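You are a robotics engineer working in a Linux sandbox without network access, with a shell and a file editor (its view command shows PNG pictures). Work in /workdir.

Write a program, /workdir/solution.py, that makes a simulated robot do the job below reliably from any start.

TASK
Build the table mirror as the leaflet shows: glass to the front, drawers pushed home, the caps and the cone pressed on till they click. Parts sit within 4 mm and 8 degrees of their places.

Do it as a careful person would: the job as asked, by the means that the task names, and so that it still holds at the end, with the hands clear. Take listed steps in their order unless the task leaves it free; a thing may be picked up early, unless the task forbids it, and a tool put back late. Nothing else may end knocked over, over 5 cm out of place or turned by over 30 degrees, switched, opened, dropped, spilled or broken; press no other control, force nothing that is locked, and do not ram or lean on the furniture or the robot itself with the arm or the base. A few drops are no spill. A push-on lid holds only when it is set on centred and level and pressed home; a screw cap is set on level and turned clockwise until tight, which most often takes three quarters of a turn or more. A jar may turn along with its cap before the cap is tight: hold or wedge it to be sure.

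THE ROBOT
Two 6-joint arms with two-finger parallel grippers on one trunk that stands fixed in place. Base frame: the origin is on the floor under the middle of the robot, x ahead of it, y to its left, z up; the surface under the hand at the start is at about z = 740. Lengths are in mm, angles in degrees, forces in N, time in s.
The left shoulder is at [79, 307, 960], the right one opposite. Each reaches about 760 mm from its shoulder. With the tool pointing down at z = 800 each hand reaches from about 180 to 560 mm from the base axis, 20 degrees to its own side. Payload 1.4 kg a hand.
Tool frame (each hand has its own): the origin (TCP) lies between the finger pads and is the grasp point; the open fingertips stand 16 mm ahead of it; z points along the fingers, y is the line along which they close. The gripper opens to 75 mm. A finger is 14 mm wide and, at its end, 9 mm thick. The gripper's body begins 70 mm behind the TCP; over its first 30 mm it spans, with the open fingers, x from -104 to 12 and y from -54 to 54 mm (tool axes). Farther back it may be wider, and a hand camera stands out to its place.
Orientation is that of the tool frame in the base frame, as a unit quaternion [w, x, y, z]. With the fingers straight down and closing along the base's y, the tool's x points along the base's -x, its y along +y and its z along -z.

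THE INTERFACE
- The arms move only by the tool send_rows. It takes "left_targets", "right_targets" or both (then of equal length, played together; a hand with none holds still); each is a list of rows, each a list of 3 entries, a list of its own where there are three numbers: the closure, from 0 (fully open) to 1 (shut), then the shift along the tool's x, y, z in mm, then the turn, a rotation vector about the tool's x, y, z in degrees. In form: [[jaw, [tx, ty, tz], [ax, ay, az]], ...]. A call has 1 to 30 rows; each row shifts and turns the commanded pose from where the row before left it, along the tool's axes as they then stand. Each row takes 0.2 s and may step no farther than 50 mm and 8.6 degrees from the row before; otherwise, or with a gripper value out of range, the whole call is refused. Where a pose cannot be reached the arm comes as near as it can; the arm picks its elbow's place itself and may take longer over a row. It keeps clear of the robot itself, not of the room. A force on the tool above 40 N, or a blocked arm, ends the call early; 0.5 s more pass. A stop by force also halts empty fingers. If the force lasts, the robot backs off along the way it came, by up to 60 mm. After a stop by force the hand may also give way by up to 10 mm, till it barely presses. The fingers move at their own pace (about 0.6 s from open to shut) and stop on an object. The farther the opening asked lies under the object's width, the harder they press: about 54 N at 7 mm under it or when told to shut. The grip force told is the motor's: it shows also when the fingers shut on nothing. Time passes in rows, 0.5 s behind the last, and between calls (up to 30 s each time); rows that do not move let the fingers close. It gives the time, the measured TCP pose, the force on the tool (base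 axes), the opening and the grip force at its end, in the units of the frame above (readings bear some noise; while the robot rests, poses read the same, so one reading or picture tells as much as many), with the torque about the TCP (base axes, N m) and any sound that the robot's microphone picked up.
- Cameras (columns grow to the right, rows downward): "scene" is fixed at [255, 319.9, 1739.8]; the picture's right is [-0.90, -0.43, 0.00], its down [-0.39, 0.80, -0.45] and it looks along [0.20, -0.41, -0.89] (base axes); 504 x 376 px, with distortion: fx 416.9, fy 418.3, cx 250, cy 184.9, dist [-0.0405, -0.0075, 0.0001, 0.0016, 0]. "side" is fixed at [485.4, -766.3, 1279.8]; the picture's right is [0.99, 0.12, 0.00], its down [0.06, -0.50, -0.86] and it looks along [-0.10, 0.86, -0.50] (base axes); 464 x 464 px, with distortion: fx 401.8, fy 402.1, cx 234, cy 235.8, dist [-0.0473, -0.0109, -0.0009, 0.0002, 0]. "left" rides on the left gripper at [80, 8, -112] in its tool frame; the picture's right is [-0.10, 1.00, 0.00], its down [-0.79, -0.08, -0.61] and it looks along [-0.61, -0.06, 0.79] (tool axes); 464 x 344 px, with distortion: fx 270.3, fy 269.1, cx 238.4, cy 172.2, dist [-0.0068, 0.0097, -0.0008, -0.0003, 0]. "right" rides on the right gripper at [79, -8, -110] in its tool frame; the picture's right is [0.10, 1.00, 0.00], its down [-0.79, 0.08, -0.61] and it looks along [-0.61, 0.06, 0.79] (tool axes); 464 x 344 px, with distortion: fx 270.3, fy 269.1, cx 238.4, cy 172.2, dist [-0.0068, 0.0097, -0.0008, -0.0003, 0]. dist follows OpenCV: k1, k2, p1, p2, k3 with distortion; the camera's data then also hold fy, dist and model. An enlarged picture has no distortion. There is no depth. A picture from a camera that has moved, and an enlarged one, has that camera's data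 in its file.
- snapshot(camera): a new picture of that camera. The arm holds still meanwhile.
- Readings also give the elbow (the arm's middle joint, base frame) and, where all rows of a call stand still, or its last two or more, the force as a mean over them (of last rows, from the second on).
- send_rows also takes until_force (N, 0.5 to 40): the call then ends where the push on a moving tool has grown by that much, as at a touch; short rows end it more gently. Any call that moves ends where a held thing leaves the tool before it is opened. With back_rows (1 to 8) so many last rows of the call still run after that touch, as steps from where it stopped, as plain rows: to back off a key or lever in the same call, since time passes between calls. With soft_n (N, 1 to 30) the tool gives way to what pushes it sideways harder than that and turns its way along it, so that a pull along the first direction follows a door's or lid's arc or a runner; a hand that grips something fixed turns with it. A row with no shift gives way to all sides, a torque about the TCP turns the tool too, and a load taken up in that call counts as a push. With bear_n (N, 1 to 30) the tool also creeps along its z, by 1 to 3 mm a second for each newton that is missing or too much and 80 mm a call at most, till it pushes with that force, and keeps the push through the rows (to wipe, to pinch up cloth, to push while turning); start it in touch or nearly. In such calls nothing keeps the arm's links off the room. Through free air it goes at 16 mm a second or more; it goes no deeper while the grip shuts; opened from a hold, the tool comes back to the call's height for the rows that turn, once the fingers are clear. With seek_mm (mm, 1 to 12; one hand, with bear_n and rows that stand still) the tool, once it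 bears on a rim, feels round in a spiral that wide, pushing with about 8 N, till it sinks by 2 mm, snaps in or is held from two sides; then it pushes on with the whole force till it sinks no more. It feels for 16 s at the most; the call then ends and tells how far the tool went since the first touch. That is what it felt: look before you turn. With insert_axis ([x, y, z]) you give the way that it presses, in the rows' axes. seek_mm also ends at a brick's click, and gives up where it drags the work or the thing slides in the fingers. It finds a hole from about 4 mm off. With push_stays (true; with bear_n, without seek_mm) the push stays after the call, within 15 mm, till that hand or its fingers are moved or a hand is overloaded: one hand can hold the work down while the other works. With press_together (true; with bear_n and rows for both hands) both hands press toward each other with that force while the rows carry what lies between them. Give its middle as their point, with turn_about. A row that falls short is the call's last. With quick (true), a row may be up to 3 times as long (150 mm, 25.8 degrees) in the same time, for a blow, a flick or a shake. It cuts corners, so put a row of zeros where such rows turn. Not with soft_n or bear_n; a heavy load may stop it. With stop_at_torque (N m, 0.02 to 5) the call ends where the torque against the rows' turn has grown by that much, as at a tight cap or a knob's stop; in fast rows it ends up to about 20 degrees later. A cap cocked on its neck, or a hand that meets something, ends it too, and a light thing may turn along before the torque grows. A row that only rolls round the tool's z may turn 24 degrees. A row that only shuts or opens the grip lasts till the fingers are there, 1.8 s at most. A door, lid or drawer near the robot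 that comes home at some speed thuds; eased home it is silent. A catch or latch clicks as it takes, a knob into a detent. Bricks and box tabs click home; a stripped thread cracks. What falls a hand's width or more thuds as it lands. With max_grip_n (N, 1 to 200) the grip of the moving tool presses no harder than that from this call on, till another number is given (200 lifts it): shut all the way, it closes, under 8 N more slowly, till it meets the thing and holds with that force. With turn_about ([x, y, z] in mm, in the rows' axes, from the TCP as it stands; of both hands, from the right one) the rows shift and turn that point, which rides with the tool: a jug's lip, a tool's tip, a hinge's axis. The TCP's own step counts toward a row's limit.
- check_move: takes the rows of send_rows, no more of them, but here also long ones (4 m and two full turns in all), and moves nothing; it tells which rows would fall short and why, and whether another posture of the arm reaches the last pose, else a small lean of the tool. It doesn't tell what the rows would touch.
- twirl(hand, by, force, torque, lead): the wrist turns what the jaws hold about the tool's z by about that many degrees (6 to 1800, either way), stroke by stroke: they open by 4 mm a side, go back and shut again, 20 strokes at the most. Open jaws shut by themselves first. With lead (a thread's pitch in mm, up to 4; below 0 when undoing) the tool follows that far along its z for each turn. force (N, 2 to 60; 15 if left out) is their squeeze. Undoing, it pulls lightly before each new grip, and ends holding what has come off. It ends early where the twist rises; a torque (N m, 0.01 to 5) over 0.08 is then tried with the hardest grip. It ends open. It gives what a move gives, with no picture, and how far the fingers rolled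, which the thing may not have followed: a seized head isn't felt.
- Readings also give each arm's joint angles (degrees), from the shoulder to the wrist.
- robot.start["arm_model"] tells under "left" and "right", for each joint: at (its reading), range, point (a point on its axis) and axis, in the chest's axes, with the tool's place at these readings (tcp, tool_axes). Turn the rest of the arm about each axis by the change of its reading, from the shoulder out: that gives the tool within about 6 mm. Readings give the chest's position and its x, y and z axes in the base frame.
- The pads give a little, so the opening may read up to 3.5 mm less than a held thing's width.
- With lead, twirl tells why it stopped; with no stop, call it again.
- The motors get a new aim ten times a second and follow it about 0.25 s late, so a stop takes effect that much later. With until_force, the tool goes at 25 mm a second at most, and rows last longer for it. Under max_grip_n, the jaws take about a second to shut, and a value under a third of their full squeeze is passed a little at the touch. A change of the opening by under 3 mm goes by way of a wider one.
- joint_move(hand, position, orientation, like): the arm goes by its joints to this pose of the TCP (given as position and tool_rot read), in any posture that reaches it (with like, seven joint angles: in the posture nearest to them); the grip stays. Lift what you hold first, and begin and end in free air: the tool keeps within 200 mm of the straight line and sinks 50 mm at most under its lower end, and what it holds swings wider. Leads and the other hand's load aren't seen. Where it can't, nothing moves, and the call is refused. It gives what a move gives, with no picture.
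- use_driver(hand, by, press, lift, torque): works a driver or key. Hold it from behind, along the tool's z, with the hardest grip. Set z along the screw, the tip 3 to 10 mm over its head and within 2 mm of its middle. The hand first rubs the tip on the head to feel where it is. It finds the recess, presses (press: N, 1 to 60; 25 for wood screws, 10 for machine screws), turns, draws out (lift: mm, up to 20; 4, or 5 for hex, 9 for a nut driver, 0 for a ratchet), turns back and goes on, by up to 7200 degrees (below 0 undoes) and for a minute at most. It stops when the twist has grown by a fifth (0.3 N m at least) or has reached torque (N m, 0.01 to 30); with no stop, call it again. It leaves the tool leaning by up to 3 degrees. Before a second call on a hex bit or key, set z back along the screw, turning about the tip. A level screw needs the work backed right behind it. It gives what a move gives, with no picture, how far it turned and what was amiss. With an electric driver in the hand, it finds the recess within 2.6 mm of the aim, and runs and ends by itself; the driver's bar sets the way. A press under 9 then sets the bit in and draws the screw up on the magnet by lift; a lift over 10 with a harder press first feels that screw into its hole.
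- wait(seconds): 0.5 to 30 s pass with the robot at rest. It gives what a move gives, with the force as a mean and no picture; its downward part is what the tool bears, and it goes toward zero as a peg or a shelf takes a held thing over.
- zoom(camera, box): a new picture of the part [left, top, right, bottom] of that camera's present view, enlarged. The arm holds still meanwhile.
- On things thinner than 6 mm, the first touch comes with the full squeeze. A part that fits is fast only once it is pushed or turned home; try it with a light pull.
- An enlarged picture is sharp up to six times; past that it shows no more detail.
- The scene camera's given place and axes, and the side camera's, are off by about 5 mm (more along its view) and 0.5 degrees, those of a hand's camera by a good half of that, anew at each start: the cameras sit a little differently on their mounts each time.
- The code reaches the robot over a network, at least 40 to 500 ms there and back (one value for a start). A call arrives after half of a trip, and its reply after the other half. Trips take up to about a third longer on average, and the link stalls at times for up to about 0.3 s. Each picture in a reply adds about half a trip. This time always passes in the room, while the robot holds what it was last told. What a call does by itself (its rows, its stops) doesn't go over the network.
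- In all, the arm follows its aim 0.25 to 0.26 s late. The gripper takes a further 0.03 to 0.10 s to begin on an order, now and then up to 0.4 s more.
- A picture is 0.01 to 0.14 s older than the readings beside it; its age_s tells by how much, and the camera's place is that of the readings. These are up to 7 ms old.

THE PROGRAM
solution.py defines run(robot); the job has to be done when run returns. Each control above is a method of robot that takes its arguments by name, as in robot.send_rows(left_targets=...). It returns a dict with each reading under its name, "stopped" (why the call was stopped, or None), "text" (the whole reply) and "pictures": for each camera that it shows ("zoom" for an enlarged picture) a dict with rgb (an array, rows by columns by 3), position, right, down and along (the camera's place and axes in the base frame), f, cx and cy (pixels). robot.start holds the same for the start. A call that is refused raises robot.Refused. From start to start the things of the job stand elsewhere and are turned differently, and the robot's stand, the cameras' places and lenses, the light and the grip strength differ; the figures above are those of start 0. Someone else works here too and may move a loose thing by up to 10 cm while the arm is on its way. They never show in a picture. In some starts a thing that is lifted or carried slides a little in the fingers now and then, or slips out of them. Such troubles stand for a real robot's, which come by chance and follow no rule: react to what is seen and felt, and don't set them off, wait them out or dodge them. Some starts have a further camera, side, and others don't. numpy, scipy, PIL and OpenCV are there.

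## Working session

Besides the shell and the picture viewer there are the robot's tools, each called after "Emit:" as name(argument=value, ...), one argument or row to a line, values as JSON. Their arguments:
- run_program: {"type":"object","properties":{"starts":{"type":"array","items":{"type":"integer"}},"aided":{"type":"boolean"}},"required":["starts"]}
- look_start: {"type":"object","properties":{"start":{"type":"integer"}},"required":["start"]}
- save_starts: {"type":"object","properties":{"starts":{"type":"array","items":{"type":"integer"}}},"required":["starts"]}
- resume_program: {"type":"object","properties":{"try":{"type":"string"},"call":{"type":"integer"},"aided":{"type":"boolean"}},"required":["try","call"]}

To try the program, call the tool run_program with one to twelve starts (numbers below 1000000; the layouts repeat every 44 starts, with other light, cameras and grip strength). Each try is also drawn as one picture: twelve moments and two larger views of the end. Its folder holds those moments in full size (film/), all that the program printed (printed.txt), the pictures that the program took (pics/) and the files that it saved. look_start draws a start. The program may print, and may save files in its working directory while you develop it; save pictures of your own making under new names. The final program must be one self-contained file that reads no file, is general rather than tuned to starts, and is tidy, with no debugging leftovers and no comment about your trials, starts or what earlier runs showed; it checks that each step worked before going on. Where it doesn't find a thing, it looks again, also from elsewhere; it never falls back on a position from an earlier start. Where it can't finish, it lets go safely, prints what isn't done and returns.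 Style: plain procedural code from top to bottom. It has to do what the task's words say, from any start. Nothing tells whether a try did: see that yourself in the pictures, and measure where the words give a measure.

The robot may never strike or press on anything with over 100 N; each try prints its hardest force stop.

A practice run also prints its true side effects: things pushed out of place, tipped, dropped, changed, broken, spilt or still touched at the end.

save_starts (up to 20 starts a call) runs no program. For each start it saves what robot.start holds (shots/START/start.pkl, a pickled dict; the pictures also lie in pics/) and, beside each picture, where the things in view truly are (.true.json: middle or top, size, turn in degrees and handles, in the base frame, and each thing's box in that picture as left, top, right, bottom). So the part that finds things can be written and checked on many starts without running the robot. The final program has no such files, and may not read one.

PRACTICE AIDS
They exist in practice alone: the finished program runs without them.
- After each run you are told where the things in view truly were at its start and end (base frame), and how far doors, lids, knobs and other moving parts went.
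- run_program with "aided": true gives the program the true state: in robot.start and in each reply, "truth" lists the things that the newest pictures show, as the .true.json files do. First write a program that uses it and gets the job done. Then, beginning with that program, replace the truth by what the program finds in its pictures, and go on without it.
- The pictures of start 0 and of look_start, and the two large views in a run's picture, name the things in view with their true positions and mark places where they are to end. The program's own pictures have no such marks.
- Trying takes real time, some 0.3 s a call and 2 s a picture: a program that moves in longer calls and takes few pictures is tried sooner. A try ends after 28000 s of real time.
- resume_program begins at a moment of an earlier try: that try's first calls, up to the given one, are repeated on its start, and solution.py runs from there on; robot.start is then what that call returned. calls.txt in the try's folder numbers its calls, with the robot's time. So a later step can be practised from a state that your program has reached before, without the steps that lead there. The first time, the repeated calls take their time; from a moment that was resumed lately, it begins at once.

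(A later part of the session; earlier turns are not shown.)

```bash
cd /workdir && cat src/move.py; cat hook.py
```

```text
from cell import *


# ---------------------------------------------------------------- keeping clear

def block(xs, ys, zs):
    return make_shape([(box(xs, ys, zs), '')], step=200, skin_step=500)


# the table, the board, and the space beside the board in which other things may stand (in the board's frame)
GROUND = [block((-900, 900), (-200, 900), (-90, -8)), block((-300, 300), (-150, 150), (-20, 0))]
LEFT_OF = [block((-400, 0), (-140, 330), (-8, 85)), block((-400, -50), (-140, 330), (-8, 142))]
RIGHT_OF = block((0, 400), (-200, 330), (-8, 45))
BEHIND = make_shape([(np.vstack([box((-260, 280), (0, 300), (-8,)), box((-260, 280), (70, 300), (260,))]), '')],
                    step=200, skin_step=500)


def note_elbow_room():
    """The table is bare as far out as a part lies on it, and a little farther."""
    pts = np.vstack([apply(inv(PLACE['board']) @ PLACE[name], shape_of(name)['corners']) for name in PLACE if name != 'board'])
    left, back = JOB.get('elbow room', (-325, 195))
    JOB['elbow room'] = min(left, pts[:, 0].min() - 34), max(back, pts[:, 1].max() + 25)


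def hand_at(hand, T, gap):
    return gripper_at(T, gap, 'hulls') + [(SHAPES['bracket'], T), (SHAPES['camera'], T @ ARM[hand]['mount'])]


def room_round(pieces, but=(), far=25.0):
    """Least distance, up to far, of the (shape, pose) pieces from the things and from what is beside the board."""
    probes = np.vstack([apply(T, shape['probes']) for shape, T in pieces])
    left, back = JOB['elbow room']
    walls = [(LEFT_OF[0], (left, 0, 0)), (LEFT_OF[1], (left, 0, 0)), (RIGHT_OF, (335, 0, 0)), (BEHIND, (0, back, 0))]
    return min([distance_to(shape, PLACE['board'] @ pose(at), probes, far) + 4 for shape, at in walls]
               + [distance_between(piece, thing(name), far) for piece in pieces for name in PLACE
                  if name != 'board' and name not in but])


def over_ground(pieces):
    probes = np.vstack([apply(T, shape['probes']) for shape, T in pieces])
    return min(distance_to(shape, PLACE['board'], probes) for shape in GROUND)


def arm_room(hand, T, but=()):
    """Least distance of the wrist and the forearm from the things."""
    frames = links(hand, inverse(hand, T))
    elbow, wrist, last = (frames[i][:3, 3] for i in (2, 3, 4))
    pts = np.array([last, wrist, 0.7 * wrist + 0.3 * elbow])
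    return min(distance_to(*thing(name), pts, 80) for name in PLACE if name not in but) - 42


def trunk_room(hand, T):
    """Least distance of the hand from the robot's trunk, as the hand truly lies and as the robot reads it."""
    return min(distance_to(*TRUNK, apply(at, shape['probes'])) - spare - (13 if k < 3 else 0)
               for tool, spare in ((T, 3), (forward(hand, joints_for(hand, T)), 0))
               for k, (shape, at) in enumerate(hand_at(hand, tool, 75) + load_of(hand, tool)))


def arms_apart(hand, T):
    """Least distance of the arm with its tool at T from the other arm."""
    chains = []
    for side, tool in ((hand, T), (OTHER[hand], tool_pose(OTHER[hand]))):
        elbow, wrist, last = (frame[:3, 3] for frame in links(side, inverse(side, tool))[2:5])
        chains.append(np.vstack([elbow, (elbow + wrist) / 2, wrist, last, apply(tool, [(-44, 0, -85), (40, 0, -115), (0, 0, -20)])]))
    return np.linalg.norm(chains[0][:, None] - chains[1], axis=2).min() - 130


def clearance(hand, T):
    pieces = hand_at(hand, T, ARM[hand]['gap']) + load_of(hand, T)
    return min(room_round(pieces), over_ground(pieces), arm_room(hand, T), trunk_room(hand, T), arms_apart(hand, T))


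# ---------------------------------------------------------------- moving

def aim_of(hand):
    """The joint readings that the arm would have if it touched nothing."""
    return read_joints(hand) if ARM[hand].get('aim') is None else ARM[hand]['aim']


def jaw_of(hand):
    return 1 - ARM[hand]['gap'] / 75 if HELD.get('hand') != hand else 1.0


def still_held():
    return read_gap(HELD['hand']) > max(HELD['way']['width'] - 5.5, 1.0)


def rows_through(hand, joints):
    rows, last = [], forward(hand, aim_of(hand))
    for q in joints:
        T = forward(hand, q)
        rows.append([float(jaw_of(hand)), (inv(last) @ T)[:3, 3].tolist(), rotvec(inv(last) @ T).tolist()])
        last = T
    return rows


def play(hand, rows, **options):
    """Send the rows; tells whether they were stopped at a touch that was asked for."""
    ARM[hand]['aim'] = None
    for first in range(0, len(rows), 30):
        reply = command('send_rows', **{hand + '_targets': rows[first:first + 30]}, **options)
        stopped = reply['stopped']
        if "would meet the robot's body" in reply['text']:
            raise Trouble(f'the {hand} hand came too near the trunk')
        if HELD.get('hand') == hand and not still_held():
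            raise Trouble(f"the {HELD['name']} has left the fingers")
        if stopped and 'until_force' not in options:
            raise Trouble(f'the {hand} arm was stopped: {stopped}')
        if stopped:
            return True
    return False


def line(A, B, step):
    distance, angle = gap_between(A, B)
    n = int(max(distance / step, angle / min(5, step / 4))) + 1
    return np.array([blend(A, B, (i + 1) / n) for i in range(n)])


def slide(hand, *stops, step=12.0, **options):
    """Go straight from each true pose to the next."""
    stops = [pose_at(hand, aim_of(hand)), *stops]
    poses = np.vstack([line(A, B, step) for A, B in zip(stops, stops[1:])])
    return play(hand, rows_through(hand, joints_for(hand, poses)), **options)


def push(hand, *stops, step=3.0):
    """Aim at the poses though something may be in the way; gives how far the soft arm stays behind the last."""
    slide(hand, *stops, step=step)
    ARM[hand]['aim'] = joints_for(hand, stops[-1])
    return stops[-1][:3, 3] - tool_pose(hand)[:3, 3]


def move_to(hand, T, step=12.0, within=1.3):
    """Go straight to T and take up what the soft joints leave over."""
    for _ in range(3):
        distance, angle = gap_between(tool_pose(hand), T)
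        if distance < within and angle < within / 1.5:
            break
        slide(hand, T, step=step)


def set_gap(hand, gap):
    ARM[hand]['gap'], aim = float(np.clip(gap, 0, 75)), ARM[hand].get('aim')
    play(hand, [[jaw_of(hand), [0, 0, 0], [0, 0, 0]]])
    ARM[hand]['aim'] = aim


def toward_shoulder(hand, T):
    return unit((BASE_X - T[0, 3], SIDE[hand] * BASE_Y - T[1, 3], 0))


def raised(hand, T, height):
    """T lifted by the height; where the joints ask for it, drawn toward the shoulder or lifted less."""
    inward = toward_shoulder(hand, T)
    options = sorted(box(np.linspace(0, height, 8), range(0, 200, 10), (0,)), key=lambda o: 3 * o[0] + o[1])
    poses = np.array([shifted(T, (height - less) * UP + d * inward) for less, d, _ in options])
    return poses[np.minimum(margin_of(joints_for(hand, poses)), 3).argmax()]


def leg(hand, qa, qb, step=24.0):
    """Joint angles from one posture to another: along a straight line where the joints allow it."""
    joints = np.vstack([qa, joints_for(hand, line(pose_at(hand, qa), pose_at(hand, qb), step))])
    if np.abs(np.diff(joints, axis=0)).max() < 12 and margin_of(joints).min() > min(margin_of(joints[[0, -1]]).min(), 4) - 1:
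        return joints[1:]
    turn = np.abs(qb - qa)
    return np.linspace(qa, qb, int(max(turn[:3].sum() * 8 / step, turn.sum() / 7)) + 2)[1:]


def route(hand, goal):
    """The lowest way to the goal that keeps clear, as joint angles, with its least clearance."""
    start = tool_pose(hand)
    enough = min(16, clearance(hand, start) - 2, clearance(hand, goal) - 2)
    top, best = max(start[2, 3], goal[2, 3]), (-99.0, None)
    for height in (None, 0, 25, 50, 85, 125, 170):
        stops = [] if height is None else [raised(hand, T, top + height - T[2, 3]) for T in (start, goal)]
        postures = [read_joints(hand)] + [joints_for(hand, T) for T in stops + [goal]]
        joints = np.vstack([leg(hand, a, b) for a, b in zip(postures, postures[1:])])
        room = 99.0
        for q in joints:
            room = min(room, clearance(hand, pose_at(hand, q)))
            if room < best[0]:
                break
        best = max(best, (room, joints), key=lambda b: b[0])
        if best[0] >= enough:
            break
    return best[1], best[0] - min(enough, 5)


def travel(hand, goal):
    joints, room = route(hand, goal)
    if room < 0:
        raise Trouble(f'the {hand} hand has no free way')
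    ARM[hand]['way out'] = None
    play(hand, rows_through(hand, joints))
    if HELD.get('hand') != hand and abs(read_gap(hand) - ARM[hand]['gap']) > 4:
        set_gap(hand, ARM[hand]['gap'])


def park(hand):
    if np.abs(read_joints(hand) - PARKED).max() < 4:
        return
    if 'board' in PLACE:
        travel(hand, pose_at(hand, PARKED))
    else:
        play(hand, rows_through(hand, np.linspace(read_joints(hand), PARKED, 24)[1:]))


def viewpoint(hand, spot, distances, headings, pitches=(0, 12, 24)):
    """A free pose from which the hand's camera sees the spot a little above the fingers, or None."""
    for heading, distance, pitch in box(headings, distances, pitches):
        T = tool_down((0, 0, 0), heading, pitch)
        T = shifted(T, spot - apply(T @ ARM[hand]['mount'], distance * unit((0, -0.2, 1))))
        if margin_of(joints_for(hand, T)) > 8 and clearance(hand, T) > 20:
            return T
    return None


def stand_off(hand, T):
    """A free pose above T, and near it."""
    ahead = unit(T[:3, :3] @ (-1, 0, 1) * (1, 1, 0))
    for up, on in sorted(box((45, 80, 120), (0, -40, 40), (0,))[:, :2], key=np.linalg.norm):
        at = raised(hand, shifted(T, on * ahead), up)
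        if margin_of(joints_for(hand, at)) > 2 and clearance(hand, at) > 12:
            return at
    return T


def watch(T):
    """Bring the free hand to where it best sees, from another side, the load of the tool at T."""
    holder, hand = HELD['hand'], OTHER[HELD['hand']]
    load = load_of(holder, T)
    middle, others = middle_of(*load[0]), [part + (1.2,) for part in gripper_at(T, read_gap(holder))] + screens()

    def worth(at):
        rays = (unit(middle - apply(tool, ARM[side]['mount'][:3, 3])) for side, tool in ((holder, T), (hand, at)))
        return outline(sight_of(hand, at), load, others)[2].sum() * np.linalg.norm(np.cross(*rays))

    ARM[hand]['gap'], spot = 75, (middle + middle_of(*thing('chest'))) / 2
    poses = [viewpoint(hand, spot, (420, 480, 360), [-SIDE[hand] * heading], (32, 22, 42)) for heading in (50, 35, 65, 20, 80)]
    poses = [at for at in poses if at is not None]
    if not poses:
        raise Trouble(f'the {hand} hand finds no place to watch from')
    travel(hand, max(poses, key=worth))
MOST_TROUBLES = 5
```

```bash
cd /workdir && cat src/plan.py
```

```text
from move import *


# ---------------------------------------------------------------- choosing hand, grip and place

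DRAWER_OUT = 42.0     # how far a drawer still stands out when the fingers let go of it
CLEAR = 7.0           # how far before its seat's mouth a part is lined up
DEPTH = {'drawer': DRAWER_LENGTH - DRAWER_OUT, 'cone': 7.2, 'dish': 4.0, 'post': 22.0, 'mirror': FORK_DEPTH, 'cap': CAP_DEPTH}


def grip(at, heading, pitch, width, cost, seats=True, back=48):
    """A way to hold a part, with the pads' middle at a point of it; the hand stands back so far to look."""
    return {'G': tool_down(at, heading, pitch) @ pose((0, 0, -3)), 'pitch': pitch, 'width': width, 'cost': cost,
            'seats': seats, 'back': pose((0, 0, -back))}


def tips_of(pitch):
    """The fingers' lowest corner, from the pads' middle."""
    return apply(tool_down((0, 0, 0), 0, pitch), (7 * np.sign(pitch), 0, 13))


def grips_of(kind):
    if kind == 'chest':
        return [grip(at + (68,), heading, pitch, 22.4, abs(pitch - 10) / 30 + (heading % 180 == 0) * 0.6)
                for at in SOCKETS for heading in (0, 90, 180, 270) for pitch in (-12, 0, 12, 24, 36)]
    if kind == 'drawer':
        return ([grip((0, 4 + pitch / 4, 21), 90, pitch, 58, abs(pitch - 30) / 20 + max(21 - pitch, 0) / 3, back=72 - pitch / 3)
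                 for pitch in range(-6, 45, 6)]
                + [grip((0, y, 17), heading, pitch, 58, abs(pitch - 15) / 30 + abs(y - 45) / 60, False)
                   for y in (18, 45, 72) for heading in (90, -90) for pitch in (-12, 0, 15, 30, 40)]
                + [grip(at, heading + turn, pitch, 3, 3, False) for turn in (0, 180) for pitch in (0, 15, 30, 40)
                   for at, heading in (((0, 88.5, 24), 0), ((-27.5, 45, 24), 90), ((27.5, 45, 24), 90))])
    if kind == 'post':
        return [grip((0, 0, 66), heading, pitch, 13.8, abs(pitch - 24) / 20 + heading / 900)
                for heading in (0, 90) for pitch in (0, 12, 24, 36, 48)]
    if kind == 'mirror':
        return [grip(rot((0, side * angle, 0)) @ (0, 0, 46), 90 + 90 * side, pitch, 9.8, abs(angle) / 40 + (pitch < 0) * 0.5)
                for side in (-1, 1) for pitch, angle in ((-30, 0), (-30, -25), (-15, 0), (0, 0), (15, 0), (30, 0), (30, 25),
                                                         (45, 20), (45, 40), (56, 40))]
    tips, width = {'dish': (6.5, 44.2), 'cone': (3.5, 23.8), 'cap': (2.0, 26.6)}[kind]
    return [grip((0, 0, tips) - tips_of(pitch) * (pitch > 25, 0, 1), 0, pitch, width, abs(pitch - 12) / 25)
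            for pitch in (-12, -5, 3, 12, 22, 30, 37, 44)]


GRIPS = {kind_of(name): grips_of(kind_of(name)) for name in PARTS}


# where a part that lies anyhow is taken, and the directions across it, each as long as it is wide
SPANS = {'dish': ((0, 0, 9), circle(44, 0)), 'cone': ((0, 0, 5), circle(23.7, 0)), 'cap': ((0, 0, 7), circle(26.5, 0)),
         'post': ((0, 0, 58), [(13.8, 0, 0), (-13.8, 0, 0), (0, 13.8, 0), (0, -13.8, 0)]),
         'drawer': ((0, 42, 16), [(58, 0, 0), (-58, 0, 0), (0, 0, 31.2), (0, 0, -31.2)])}


def rough_grips(name):
    """The ways in reach to take a part however it lies: across it, with the fingertips just clear of what it lies on."""
    part, ways = PLACE[name], []
    at, spans = SPANS.get(kind_of(name), (None, []))
    for span in spans:
        y, width = part[:3, :3] @ unit(span), np.linalg.norm(span)
        for pitch in range(-40, 57, 8) if abs(y[2]) < 0.4 else ():
            T = tool_down(apply(part, at), np.degrees(np.arctan2(-y[0], y[1])), pitch, np.degrees(np.arcsin(y[2])))
            T = shifted(T @ pose((0, 0, -3)), 5 * UP)
            if any(np.isfinite(reach_cost(hand, [T, T])) for hand in SIDE):
                fingers = gripper_at(T, width + 20, 'hulls')[:2]
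                room = min(over_ground(fingers), room_round(fingers, set(PLACE) - set(TOPS)))
                ways.append(dict(grip(at, 0, pitch, width, abs(pitch - 8) / 30 + 8 * abs(y[2]), kind_of(name) == 'post'),
                                 G=inv(part) @ shifted(T, np.clip(3.5 - room, 0, 8) * UP)))
    return ways


def twins(name):
    """The turns of a part that leave it the same."""
    step = 15 if kind_of(name) in ROUND else 180 if kind_of(name) == 'post' else 360
    return np.array([pose(turn=(0, 0, yaw)) for yaw in range(0, 360, step)])


def pick_turns(name):
    """The turns in which a part may be taken, with their costs: the mirror and the small parts may rock into the grip."""
    leans = np.array({'mirror': (0, 5, 9, 12, 15), 'cone': (0, -10, 10), 'cap': (0, -10, 10)}.get(kind_of(name), (0,)))
    turns = np.array([twin @ pose(turn=(lean, 0, 0)) for lean in leans for twin in twins(name)])
    return turns, np.repeat((leans / 6) ** 2, len(twins(name)))


def lift_of(name, T):
    """The shift that frees a part at pose T."""
    if name == 'mirror':
        return T[..., :3, 2] * np.where(T[..., 2, 3:] > FELT_Z + 100, FORK_DEPTH + CLEAR, 22)
    return UP * (27 if kind_of(name) == 'post' else 20)


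def opening(name, way):
    return min(75, way['width'] + (38 if name == 'mirror' else 20))


def along(T, shift):
    out = np.array(T)
    out[..., :3, 3] += shift
    return out


def reach_cost(hand, poses):
    """Cost of coming near the joints' limits or the trunk, and of a stretched arm, which is unsteady."""
    joints = [joints_for(hand, T) for T in poses]
    margin = np.min([margin_of(q) for q in joints], axis=0)
    stretch = np.maximum(44 - np.minimum(joints[0][..., 2], joints[1][..., 2]), 0)
    corners = np.array([ARM[hand]['mount'][:, 3], (12, -54, -67, 1), (12, 54, -67, 1), (12, 0, 0, 1)]).T
    room = np.min([np.maximum(T[..., 0, :] @ corners - (192, 176, 176, 176), T[..., 2, :] @ corners - 873).min(axis=-1)
                   for T in poses], axis=0)
    cost = (np.maximum(14 - margin, 0) ** 2 + np.maximum(14 - room, 0) ** 2 + 1.5 * stretch ** 2) / 40
    return np.where((margin > 0) & (room > 0), cost, np.inf)


def stops_of(part, way, shift):
    """Tool poses at a part's pose (or poses): holding it, with it shifted clear, and standing back from it."""
    T = part @ way['G']
    return T, along(T, shift), T @ way['back']


def room_cost(room):
    return np.inf if room < 2.5 else max(14 - room, 0) ** 2 / 25


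def out_of_sight(hand, T, spot, but):
    """Whether another thing stands between the spot and the camera of the hand at T."""
    eye = apply(T, ARM[hand]['mount'][:3, 3])
    return any(hidden_by(shape, at, eye, spot[None], grow)[0] for shape, at, grow in screens(but, 4.0))


def pick_room(hand, name, way, part):
    stops = stops_of(part, way, lift_of(name, part))
    room = min(min(room_round(hand_at(hand, T, gap), [name]), arm_room(hand, T), trunk_room(hand, T),
                   over_ground(hand_at(hand, T, 0)[2:]) - 6)
               for T, gap in zip(stops + stops[:1], (opening(name, way), way['width'], opening(name, way), way['width'])))
    return min(room, 6) if out_of_sight(hand, stops[2], stops[0][:3, 3], [name]) else room


def place_room(hand, name, way, part, shift, onto):
    stops, shape = stops_of(part, way, shift), shape_of(name)
    hands = [hand_at(hand, T, min(75, way['width'] + 10)) for T in stops]
    room = min(min(room_round(pieces[2:], [name]), arm_room(hand, T, [name]), trunk_room(hand, T), over_ground(pieces[2:]) - 6,
                   room_round(pieces[:2], [name] + onto), room_round(pieces[:2], [name]) + 7 * bool(onto))
               for T, pieces in zip(stops, hands))
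    room = min(room, room_round([(shape, part), (shape, along(part, shift))], [name, *(onto + list(SEATED) if onto else ['stand'] * (name == 'mirror'))]))
    screened = onto and out_of_sight(hand, stops[1], part[:3, 3] + shift, [name, 'chest', 'post 1', 'post 2'])
    return min(room, 4) if screened else room


def reach_table(name, parts, shift, ways):
    """Cost of reaching each pose of a part with each hand and grip."""
    return np.array([[reach_cost(hand, stops_of(parts, way, shift)) for way in ways] for hand in SIDE])


def plan_carry(name, goals, costs, shift, onto=(), then=None, rough=False):
    """The best hand, grip, turn to take the part in and goal to bring it to (along -shift), or None.

    then gives a further cost for a goal; it is asked only about the promising ones.
    After troubles, chance has a say, so that the same one is not met again.
    """
    in_hand, rough = HELD.get('name') == name, rough or lies_flat(name)
    ways = [HELD['way']] if in_hand else rough_grips(name) if rough else GRIPS[kind_of(name)]
    ways = [way for way in ways if way['seats'] or not onto]
    if not ways or not len(goals):
        return None
    if in_hand:
        turns, taking = [np.eye(4)], np.array([[[0.0 if hand == HELD['hand'] else np.inf]] for hand in SIDE])
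    else:
        turns, turn_costs = (np.eye(4)[None], 0) if rough else pick_turns(name)
        starts = PLACE[name] @ turns
        taking = reach_table(name, starts, lift_of(name, starts), ways) + turn_costs + [[way['cost']] for way in ways]
        taking += np.random.default_rng(JOB['troubles']).random(taking.shape) * min(JOB['troubles'], 3)
    leaving = reach_table(name, goals, shift, ways) + costs
    checked, asked = set(), []
    while len(checked) < 400:
        total = taking.min(axis=2) + leaving.min(axis=2)
        h, w = np.unravel_index(total.argmin(), total.shape)
        hand, i, j = list(SIDE)[h], taking[h, w].argmin(), leaving[h, w].argmin()
        if np.isinf(total[h, w]):
            break
        if not in_hand and ('take', h, w, i) not in checked:
            checked.add(('take', h, w, i))
            taking[h, w, i] += room_cost(pick_room(hand, name, ways[w], starts[i]))
        elif ('leave', h, w, j) not in checked:
            checked.add(('leave', h, w, j))
            leaving[h, w, j] += room_cost(place_room(hand, name, ways[w], goals[j], shift, list(onto)))
        elif then and j not in asked:
            asked.append(j)
            further = max(then(goals[j]) - costs[j] - 1.5, 0)
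            leaving[:, :, alike(goals, goals[j], 0.1, 35)] += min(further, 5)
            leaving[:, :, j] += max(further - 5, 0)
            if len(asked) == 15:
                leaving[:, :, np.setdiff1d(np.arange(len(goals)), asked)] = np.inf
        else:
            return {'hand': hand, 'way': ways[w], 'turn': turns[i], 'goal': goals[j], 'cost': total[h, w]}
    return None


def free_room(name, poses, but=(), outline_pts=None):
    """How far a part at each pose would lie from the other things; below 0 where it is off the board."""
    cell, corner, board = 3.0, np.array([-420.0, -330.0]), inv(PLACE['board'])
    free = np.ones((220, 280), np.uint8)
    for other in PLACE:
        if other not in ('board', name, *but):
            pts = (apply(board @ PLACE[other], shape_of(other)['corners'])[:, :2] - corner) / cell
            cv2.fillConvexPoly(free, cv2.convexHull(pts.round().astype(np.int32)), 0)
    distance = np.minimum(cv2.distanceTransform(free, cv2.DIST_L2, 5), 300) * cell
    own = shape_of(name)['probes'] if outline_pts is None else outline_pts
    own = own[np.unique(np.round(apply(poses[0], own)[:, :2] / 12), axis=0, return_index=True)[1]]
    pts = ((board @ poses)[:, :2] @ np.c_[own, np.ones(len(own))].T).transpose(0, 2, 1)
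    i, j = np.clip((pts - corner) / cell, 0, (279, 219)).round().astype(int).transpose(2, 0, 1)
    off_board = (np.abs(pts) > (294, 144)).any(axis=(1, 2))
    return np.where(off_board & (outline_pts is None), -1, distance[j, i].min(axis=1))


def board_poses(step, yaws):
    spots = box(np.arange(-270, 271, step), np.arange(-120, 121, step), (0,))
    return PLACE['board'] @ np.array([pose(p, (0, 0, yaw)) for p in spots for yaw in yaws])


LANE = box(np.linspace(-110, 110, 20), np.linspace(-175, 55, 20), (0,))     # what the work needs round the chest


def lane_of(chest):
    return apply(chest, LANE)


def entry_of(name, seat):
    """Where the hand lets go of a part that goes to this seat, and the shift that has it clear of the seat."""
    clear = DEPTH[kind_of(name)] + CLEAR
    return (seat @ pose((0, -DRAWER_OUT - BAY_SUNK, 3)), FRONT * clear) if name in DRAWERS else (seat, UP * clear)


def work_costs(chests):
    """Cost of reaching all the open seats for each pose of the chest."""
    total = 0
    for name in [name for name in PARTS[1:] if name not in SEATED and name in PLACE]:
        ways = [way for way in GRIPS[kind_of(name)] if way['seats']]
        turns, turn_costs = pick_turns(name)
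        starts = PLACE[name] @ turns
        taking = (reach_table(name, starts, lift_of(name, starts), ways) + turn_costs).min(axis=2)
        if kind_of(name) not in STAND_SEATS or lies_flat(name):
            taking = np.minimum(taking, 5)
        entry, shift = entry_of(name, seats_of(name)[-name.endswith('2')])
        goals = chests[:, None] @ entry @ twins(name)[::1 + (kind_of(name) in ROUND)]
        leaving = reach_table(name, goals, chests[:, None, :3, :3] @ shift, ways).min(axis=3)
        total = total + np.minimum((leaving + (taking + [way['cost'] for way in ways])[:, :, None]).min(axis=(0, 1)), 60)
    return total


def askew(poses):
    """Cost of facing away from the robot."""
    return 3 * (1 + poses[:, 1, 0]) + 25 * np.maximum(poses[:, 1, 0] + 0.45, 0)


def chest_costs(poses):
    """How ill each pose of the chest suits the work: all seats should be in easy reach, with room in front."""
    room = free_room('chest', poses, ['dish', *SEATED])
    by_drawers = free_room('chest', poses, [name for name in PLACE if name not in DRAWERS or name in SEATED])
    lane = free_room('chest', poses, ['dish', *DRAWERS, *SEATED], LANE)
    in_front = sum(free_room('chest', poses, [n for n in PLACE if n != name or n in SEATED], LANE) < 3 for name in DRAWERS)
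    costs = np.where(room < 5, np.inf, np.maximum(22 - room, 0) ** 2 / 40 + np.maximum(45 - by_drawers, 0) ** 2 / 100
                     + (lane < 3) * 5 + 2 * in_front ** 2 + askew(poses)
                     + np.maximum(210 - poses[:, 0] @ (0, -185, 0, 1), 0) ** 2 / 40 * (not DONE >= set(DRAWERS)))
    chosen = np.argsort(costs)[:min(500, np.isfinite(costs).sum())]
    work = np.full(len(poses), np.inf)
    work[chosen] = work_costs(poses[chosen])
    return costs + work


def whereabouts(name):
    return held_pose() if HELD.get('name') == name else PLACE[name]


def spare_poses(name, avoid=None):
    """Free poses for putting a part by, on the board or in the stand, with their costs."""
    kind = kind_of(name)
    if kind == 'mirror':
        poses = np.array([PLACE['stand'] @ STAND_SEATS[kind][0] @ turn for turn in (np.eye(4), ABOUT) if 'stand' in PLACE]).reshape(-1, 4, 4)
        room = np.array([room_round([(shape_of(name), T)], [name, 'stand']) for T in poses])
    else:
        poses = board_poses(30, (0,) if kind in ROUND else range(0, 360, 30))
        room = free_room(name, poses, SEATED if name == 'chest' else ())
    middles = (poses @ np.r_[shape_of(name)['middle'], 1])[:, :3]
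    costs = np.maximum(30 - room, 0) ** 2 / 100 + np.linalg.norm(middles - middle_of(shape_of(name), whereabouts(name)), axis=1) / 150
    if avoid is not None and kind != 'mirror':
        distance = np.linalg.norm(middles[:, None, :2] - avoid[None, :, :2], axis=2).min(axis=1)
        costs += np.clip(shape_of(name)['radius'] + 10 - distance, 0, 40) / 2
    keep = room > 8
    return (poses[keep][:, None] @ twins(name)).reshape(-1, 4, 4), np.repeat(costs[keep], len(twins(name)))


RIGHTS_ITSELF = {'drawer': 42, 'dish': 45, 'cone': 24, 'cap': 30}     # the tilt from which a part falls back on its foot


def plan_rescue(name):
    """A plan to put a part by as upright as can be; else across the arm's reach, where the wrist can right it next."""
    shape, now, safe = shape_of(name), whereabouts(name), RIGHTS_ITSELF.get(kind_of(name), 0)
    tilt, axis = tilt_of(now), unit(np.cross(now[:3, 2], UP) + 0.05 * now[:3, 0])
    goals, costs = [], []
    for left in {min(angle, tilt) for angle in (0, safe / 2, safe, 100, 180)}:
        T = pose(turn=(tilt - left) * axis) @ now
        T = shifted(T, -np.r_[middle_of(shape, T)[:2], apply(T, shape['corners'])[:, 2].min()])
        poses = board_poses(40, range(0, 360, 15)) @ T
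        room = free_room(name, poses)
        poses, room = poses[room > 15], room[room > 15]
        outward = poses[:, :2, 3] - np.c_[np.full(len(poses), BASE_X), np.sign(poses[:, 1, 3]) * BASE_Y]
        reach, lengthwise = np.linalg.norm(outward, axis=1), np.abs(np.sum(unit(outward) * poses[:, :2, 2], axis=1))
        goals.append(poses)
        costs.append(np.maximum(60 - room, 0) ** 2 / 400 + np.abs(reach - 380) / 60
                     + (left / 15 if left <= safe else 10 + left / 30 + 6 * lengthwise))
    return plan_carry(name, np.vstack(goals), np.concatenate(costs), 20 * UP, rough=True)


def plan_detour(name, goals, costs, shift, onto=()):
    """A plan to put the part by where it can be taken again for one of the goals."""
    poses, spare_costs = spare_poses(name)
    if not len(poses) or lies_flat(name):
        return None
    ways = [way for way in GRIPS[kind_of(name)] if way['seats'] or not onto]
    onward = (reach_table(name, goals, shift, ways) + costs).min(axis=2) + [way['cost'] for way in ways]
    onward = (reach_table(name, poses, lift_of(name, poses), ways) + onward[:, :, None]).min(axis=(0, 1))
    if kind_of(name) in ROUND:
        onward = np.repeat(onward.reshape(-1, len(twins(name))).min(axis=1), len(twins(name)))

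    def then(spot):
        places, held = dict(PLACE), dict(HELD)
        PLACE[name] = spot
        HELD.clear()
        plan = plan_carry(name, goals, costs, shift, onto)
        PLACE.pop(name)
        PLACE.update(places)
        HELD.update(held)
        return plan['cost'] + spare_costs[np.abs(poses - spot).sum(axis=(1, 2)).argmin()] if plan else np.inf

    return plan_carry(name, poses, spare_costs + onward, 20 * UP, then=then)
```

```bash
cd /workdir && sed -n 1,320p src/job.py
```

```text
from plan import *

MOST_TROUBLES = 10

# ---------------------------------------------------------------- getting to know the table

def loose():
    """The things that should lie on the table, the big ones first."""
    names = ['chest', *DRAWERS, 'stand', 'mirror', 'post 1', 'post 2', 'dish', 'cone', 'cap 1', 'cap 2']
    return [name for name in names if name not in SEATED and name != HELD.get('name')]


def survey():
    """Park the arms and find the things with the fixed cameras."""
    for hand in SIDE:
        park(hand)
    names = loose()
    for camera in [camera for camera in ('scene', 'side') if camera in JOB['robot'].start['pictures']]:
        view = overview(camera) if names else None
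        if view is not None:
            take_stock(view, names)
            note_elbow_room()
        names = [name for name in names if name not in PLACE]
    if 'board' not in PLACE:
        raise Trouble('the felt board is not found')


def calibrate(hand):
    """Learn where the hand and its camera truly are from looks at the board."""
    s, cov, good = SIDE[hand], None, 0
    park(OTHER[hand])
    for x, y, heading, gap in ((190, -20, 15, 75), (70, -40, 55, 52), (170, -60, -20, 75), (120, 0, 35, 75), (220, -70, 0, 75)):
        T = viewpoint(hand, apply(PLACE['board'], (-s * x, y, 20)), (310, 340, 280), [-s * heading], (6, 16, 26))
        if T is None:
            continue
        ARM[hand]['gap'] = gap
        travel(hand, T)
        if good < 2:
            cov = tune_mount(hand, cov)
        good += look(hand) == 'found'
        if good == 3:
            ARM[hand]['tuned'] = True
            return
    raise Trouble(f'the {hand} camera cannot make out the board')


def require(*names):
    """Search with the hands' cameras for those of the things that the fixed cameras do not show."""
    for hand, s in SIDE.items():
        for x, y, heading in ((0, -60, 30), (0, 110, 50), (200, 110, 0), (200, -70, 0), (330, 0, -45), (-130, 0, 70)):
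            missing = [name for name in names if name not in PLACE and name != HELD.get('name')]
            if not missing:
                return
            T = viewpoint(hand, apply(PLACE['board'], (-s * x, y, 0)), (300, 360), -s * (heading + np.array([0, 25, -25])))
            if T is not None and HELD.get('hand', hand) == hand:
                go_to_look(hand, T)
                if look(hand) == 'found':
                    take_stock(JOB['views'][0], missing)
                    note_elbow_room()
    missing = [name for name in names if name not in PLACE and name != HELD.get('name')]
    if missing:
        PHANTOMS.clear()
        raise Trouble('not found: ' + ', '.join(missing))


def views_round(spot, headings, count):
    """Hands and poses for looking at a spot from different sides; the hand that is out already comes first."""
    hands, views = sorted(SIDE, key=lambda hand: -np.abs(read_joints(hand) - PARKED).max()), []
    for heading in headings:
        poses = ((hand, viewpoint(hand, spot, (260, 310, 380), heading + np.array([0, 12, -12]), (12, 24, 0, 36))) for hand in hands)
        views += [view for view in poses if view[1] is not None][:1]
        if len(views) == count:
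            break
    return views


def go_to_look(hand, T):
    park(OTHER[hand])
    ARM[hand]['gap'] = 75
    travel(hand, T)


def examine(name):
    """Look closely, from two sides, at how a part lies."""
    spot, views = middle_of(*thing(name)), []
    for hand, T in views_round(spot, (30, -30, 70, -70, 0, 110, -110), 4):
        if len(views) < 2 and not out_of_sight(hand, T, spot, [name]):
            go_to_look(hand, T)
            if look(hand, near=spot + (shape_of(name)['radius'] + 12) * box((-0.8, 0.8), (-0.8, 0.8), (-0.5, 0.5))) == 'found':
                views.append(JOB['views'][-1])
    UNSURE.discard(name)
    if views:
        seek(views, name, [spot], True)
    if name not in PLACE:
        PHANTOMS.append(spot)
        raise Trouble(f'the {name} is not where it seemed to be')


# ---------------------------------------------------------------- taking and putting down

def take(name, plan, lift=None):
    hand, way = plan['hand'], plan['way']

    def stops():
        part = PLACE[name] @ plan['turn']
        return stops_of(part, way, lift_of(name, part) if lift is None else lift)

    park(OTHER[hand])
    ARM[hand]['gap'] = opening(name, way)
    for _ in range(4):
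        travel(hand, stops()[2])
        verdict = look(hand, name, apply(stops()[0], box((-25, 25), (-35, 35), (-15, 15))), True)
        if verdict != 'found' and JOB.get('missed') != name:
            JOB['missed'] = name
            raise Trouble(f'the {name} is not seen where it was')
        if np.less(gap_between(tool_pose(hand), stops()[2]), (9, 5)).all():
            break
    JOB['missed'] = None
    if reach_cost(hand, stops()) > plan['cost'] + 5:
        raise Trouble(f'the {name} lies too far out for this grip')
    ARM[hand]['way out'] = stops()[2]
    if slide(hand, stops()[2] @ pose((0, 0, 3)), stops()[0] @ pose((0, 0, -7)), step=8, until_force=18):
        raise Trouble(f'the hand met something on its way to the {name}')
    look(hand, name)
    held, lifted, _ = stops()
    move_to(hand, held, 5)
    play(hand, [[1.0, [0, 0, 0], [0, 0, 0]]], max_grip_n=40)
    if not max(way['width'] - 5.5, 1.0) < read_gap(hand) < way['width'] + 2.5:
        PHANTOMS.extend([middle_of(*thing(name))] * (verdict != 'found'))
        forget(name)
        raise Trouble(f'the fingers did not close on the {name}')
    off = inv(tool_pose(hand)) @ held
    off = pose(off[:3, 3] * (1, 0, 1), rotvec(off) * (0, 1, 0))
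    HELD.update(hand=hand, name=name, T=off @ inv(way['G']), way=way)
    forget(name)
    ARM[hand]['way out'] = lifted
    slide(hand, lifted, step=7)


def see_place(onto, near=()):
    """Look at the held part and its place; the chest is watched by the free hand too, whose view is the wider."""
    hand = HELD['hand']
    if onto and look(OTHER[hand], 'chest', anew=True) != 'found':
        raise Trouble(f"the place for the {HELD['name']} is not where it was")
    look(hand, 'chest' if onto else 'board', near)
    if onto and len(near):
        look_across(OTHER[hand], near)


def approach(goal, shift, onto=()):
    """Bring the held part before its goal, along -shift; goal gives the part's pose from what is known at the time."""
    hand, name = HELD['hand'], HELD['name']

    def tool():
        return shifted(goal(), shift + 6 * unit(shift)) @ inv(HELD['T'])

    park(OTHER[hand])
    travel(hand, stand_off(hand, tool()))
    if onto:
        watch(tool())
    see_place(onto)
    if (np.isinf(reach_cost(hand, stops_of(goal(), HELD['way'], shift)))
            or place_room(hand, name, HELD['way'], goal(), shift, list(onto)) < 0):
        raise Trouble(f'the {name} cannot be put there as it lies in the fingers')
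    travel(hand, tool())


def line_up(goal, shift, spots, onto=(), rough=False):
    """Hold the part clear of its goal by the shift, and correct by sight till these spots of it are true."""
    hand, out = HELD['hand'], unit(shift)
    for tries in range(4):
        see_place(onto, np.vstack([apply(goal(), spots), apply(held_pose(), spots)]))
        T = shifted(goal(), shift) @ inv(HELD['T'])
        ARM[hand]['way out'] = shifted(T, 3 * out)
        off = np.linalg.norm(np.cross(apply(held_pose(), spots) - apply(goal(), spots), out), axis=1).max()
        if tries == 3 or (off < 1.3 and tries) or (off < 3 and rough):
            return
        slide(hand, shifted(T, 3 * out), shifted(T, -2 * out), step=3)


def insert(part, shift, beyond, limit, radius):
    """Ease the held part to this pose, and so far beyond, circling at the mouth so that it does not catch there.

    A part that bears on a rim from above skids away from the shoulder, so the circle draws toward that.
    Ends where the arm stays behind by more than the limit; gives the way that the part has still to go.
    """
    hand, T, out = HELD['hand'], part @ inv(HELD['T']), unit(shift)
    depth = np.linalg.norm(shift) - CLEAR
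    u, inward = unit(np.cross(out, (1, 2, 3))), out[2] * toward_shoulder(hand, T)
    stops = [shifted(T, out * (depth + 2 - 6.5 * s) + inward * max(0.4, 3 * s - 1.2)
                     + radius * min(1, 6 * s, 6 - 6 * s) * (u * np.cos(19 * s) + np.cross(out, u) * np.sin(19 * s)))
             for s in np.linspace(0, 1, 22)]
    for left in np.linspace(max(depth - 7, -beyond), -beyond, 1 + int(np.ceil(max(depth - 9, 0) / 16))):
        lag = -push(hand, *stops, shifted(T, left * out)) @ out
        stops = []
        if lag > limit:
            break
    return left + lag


def hook_in(part):
    """Set the held dish into its ring: one edge first, along to the wall, then level. Gives the way still to go."""
    hand, T = HELD['hand'], part @ inv(HELD['T'])

    def tipped(toward, angle, shift, height):
        edge = part[:3, 3] + 22 * toward
        return motion(np.r_[shift * toward + height * UP, angle * np.cross(UP, toward)], edge) @ T

    ahead = unit(np.cross(T[:3, 1], UP))
    toward = max(ahead, -ahead, key=lambda way: margin_of(joints_for(hand, tipped(way, 9, -4, 2))))
    path = ((9, -4, 8), (9, -4, 1), (9, 3.5, 1), (3, 3, 0.5), (0, 1.5, -1.5))
    return -1.5 - push(hand, *(tipped(toward, *stop) for stop in path), step=5)[2]


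def let_go():
    """Take the push off the part, open the fingers and stand back."""
    hand, way = HELD['hand'], HELD['way']
    if ARM[hand].get('aim') is not None:
        slide(hand, tool_pose(hand), step=2)
    HELD.clear()
    ARM[hand]['way out'] = tool_pose(hand) @ way['back']
    set_gap(hand, way['width'] + 10)
    slide(hand, ARM[hand]['way out'], step=9)


def put_down(goal):
    hand, name, lift = HELD['hand'], HELD['name'], lift_of(HELD['name'], goal)
    approach(lambda: goal, lift)
    low = shifted(goal, max(2 - over_ground(hand_at(hand, goal @ inv(HELD['T']), read_gap(hand))[:2]), 0) * UP)
    line_up(lambda: low, lift, shape_of(name)['corners'], rough=name != 'mirror')
    push(hand, shifted(low, 0.8 * lift) @ inv(HELD['T']), shifted(low, -1.5 * UP) @ inv(HELD['T']))
    let_go()
    PLACE[name] = goal
    settle_on(name, goal, leeway(name, 2, 2) + spread(0, 0, 1, 0.5, 0.5, 0))
    if tilt_of(goal) > 3:
        examine(name)
    elif look(hand, name, apply(goal, shape_of(name)['corners']), True) != 'found':
        raise Trouble(f'the {name} does not stand where it was put')


def put_by(name, avoid=None):
    """Put a part, which may be in the hand already, at a free place and facing the robot as far as may be."""
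    if HELD and HELD['name'] != name:
        put_by(HELD['name'], avoid)
    goals, costs = spare_poses(name, avoid)
    plan = None if lies_flat(name) else plan_carry(name, goals, costs + askew(goals) * (kind_of(name) not in ROUND), 20 * UP)
    plan = plan or (plan_rescue(name) if name != 'chest' else None)
    if plan is None:
        raise Trouble(f'the {name} cannot be put by')
    if not HELD:
        take(name, plan)
    put_down(plan['goal'])


def fetch(name, goals, costs, shift, onto=()):
    """Take a part so that it can be brought to one of the goals, putting it by on the way if need be."""
    if HELD and HELD['name'] != name:
        put_by(HELD['name'], lane_of(PLACE['chest']) if onto else None)
    for detours in range(5):
        plan = plan_carry(name, goals, costs, shift, onto)
        awkward = plan is None or (plan['cost'] > np.min(costs) + 7 and not detours)
        detour = plan_detour(name, goals, costs, shift, onto) if awkward else None
        if detour and (plan is None or detour['cost'] + 2 < plan['cost']):
            plan = detour
        if plan is None and (lies_flat(name) or not detours and (HELD or kind_of(name) not in STAND_SEATS)):
            put_by(name)
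            continue
        if plan is None:
            break
        if not HELD:
            take(name, plan)
        if plan is not detour:
            return plan['goal']
        put_down(plan['goal'])
    JOB['cramped'] = bool(onto)
    raise Trouble(f'the {name} cannot be brought to its place')


# ---------------------------------------------------------------- checking the parts on the chest

SURE = 0.45     # the score from which one view of a part is enough
# how a part may lie off its seat (spreads along and about the chest's axes)
PLAY = {'drawer': (0.7, 4, 0.25, 0.3, 0.3, 0.7), 'cone': (2, 2, 2, 3, 3, 0.01), 'dish': (2, 2, 1.5, 4, 4, 0.01),
        'post': (1, 1, 3, 1.5, 1.5, 1), 'mirror': (4, 0.8, 1.5, 2, 1, 0.7), 'cap': (2, 2, 2.5, 3, 3, 0.01)}
# how far off its seat it may be seen
GOOD_ENOUGH = {'drawer': (4, 2, 4), 'cone': (4, 4, 5), 'dish': (3.5, 3.5, 3), 'post': (4, 4, 4), 'mirror': (2.5, 5, 5), 'cap': (4.5, 4.5, 6)}


def seat_near(name, at):
    """The seat for a part that is nearest to this pose on the chest."""
    seats = [seat @ turn for seat in seats_of(name) for turn in twins(name)]
    return min(seats, key=lambda seat: sum(gap_between(seat, at)))


def settled(name, at):
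    """The seat of a part that was measured at this pose; the mirror and the drawers keep what they have of their play."""
    seat = seat_near(name, at)
    free = {'mirror': (1, 0, 0), 'drawer': (0, at[1, 3] < seat[1, 3], 0)}.get(kind_of(name), 0)
    return shifted(seat, (at - seat)[:3, 3] * free)


def sits_well(name, at):
    seat = seat_near(name, at)
    off = middle_of(shape_of(name), at) - middle_of(shape_of(name), seat)
    turn = tilt_of(at) if kind_of(name) in ROUND else gap_between(seat, at)[1]
    return np.linalg.norm(off / GOOD_ENOUGH[kind_of(name)]) < 1 and turn < 6


def inspect(names, hand=None):
    """See that the parts sit as they should, from where the hand is or else from other sides.

    Those that do count as done; the others stay where they are seen, or are lost.
    """
    best, absent = dict.fromkeys(names, (0, None)), set()
    headings = yaw_of(PLACE['chest']) + np.array([90, 55, 125, 20, 160, -90, -55, -125, -10, -170])
    for hand, T in [(hand, None)] * bool(hand) + views_round(apply(PLACE['chest'], (0, 0, 80)), headings, 3):
        unsure = [name for name, (score, at) in best.items() if score < SURE or not sits_well(name, at)]
        if not unsure:
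            break
        if T is not None:
```

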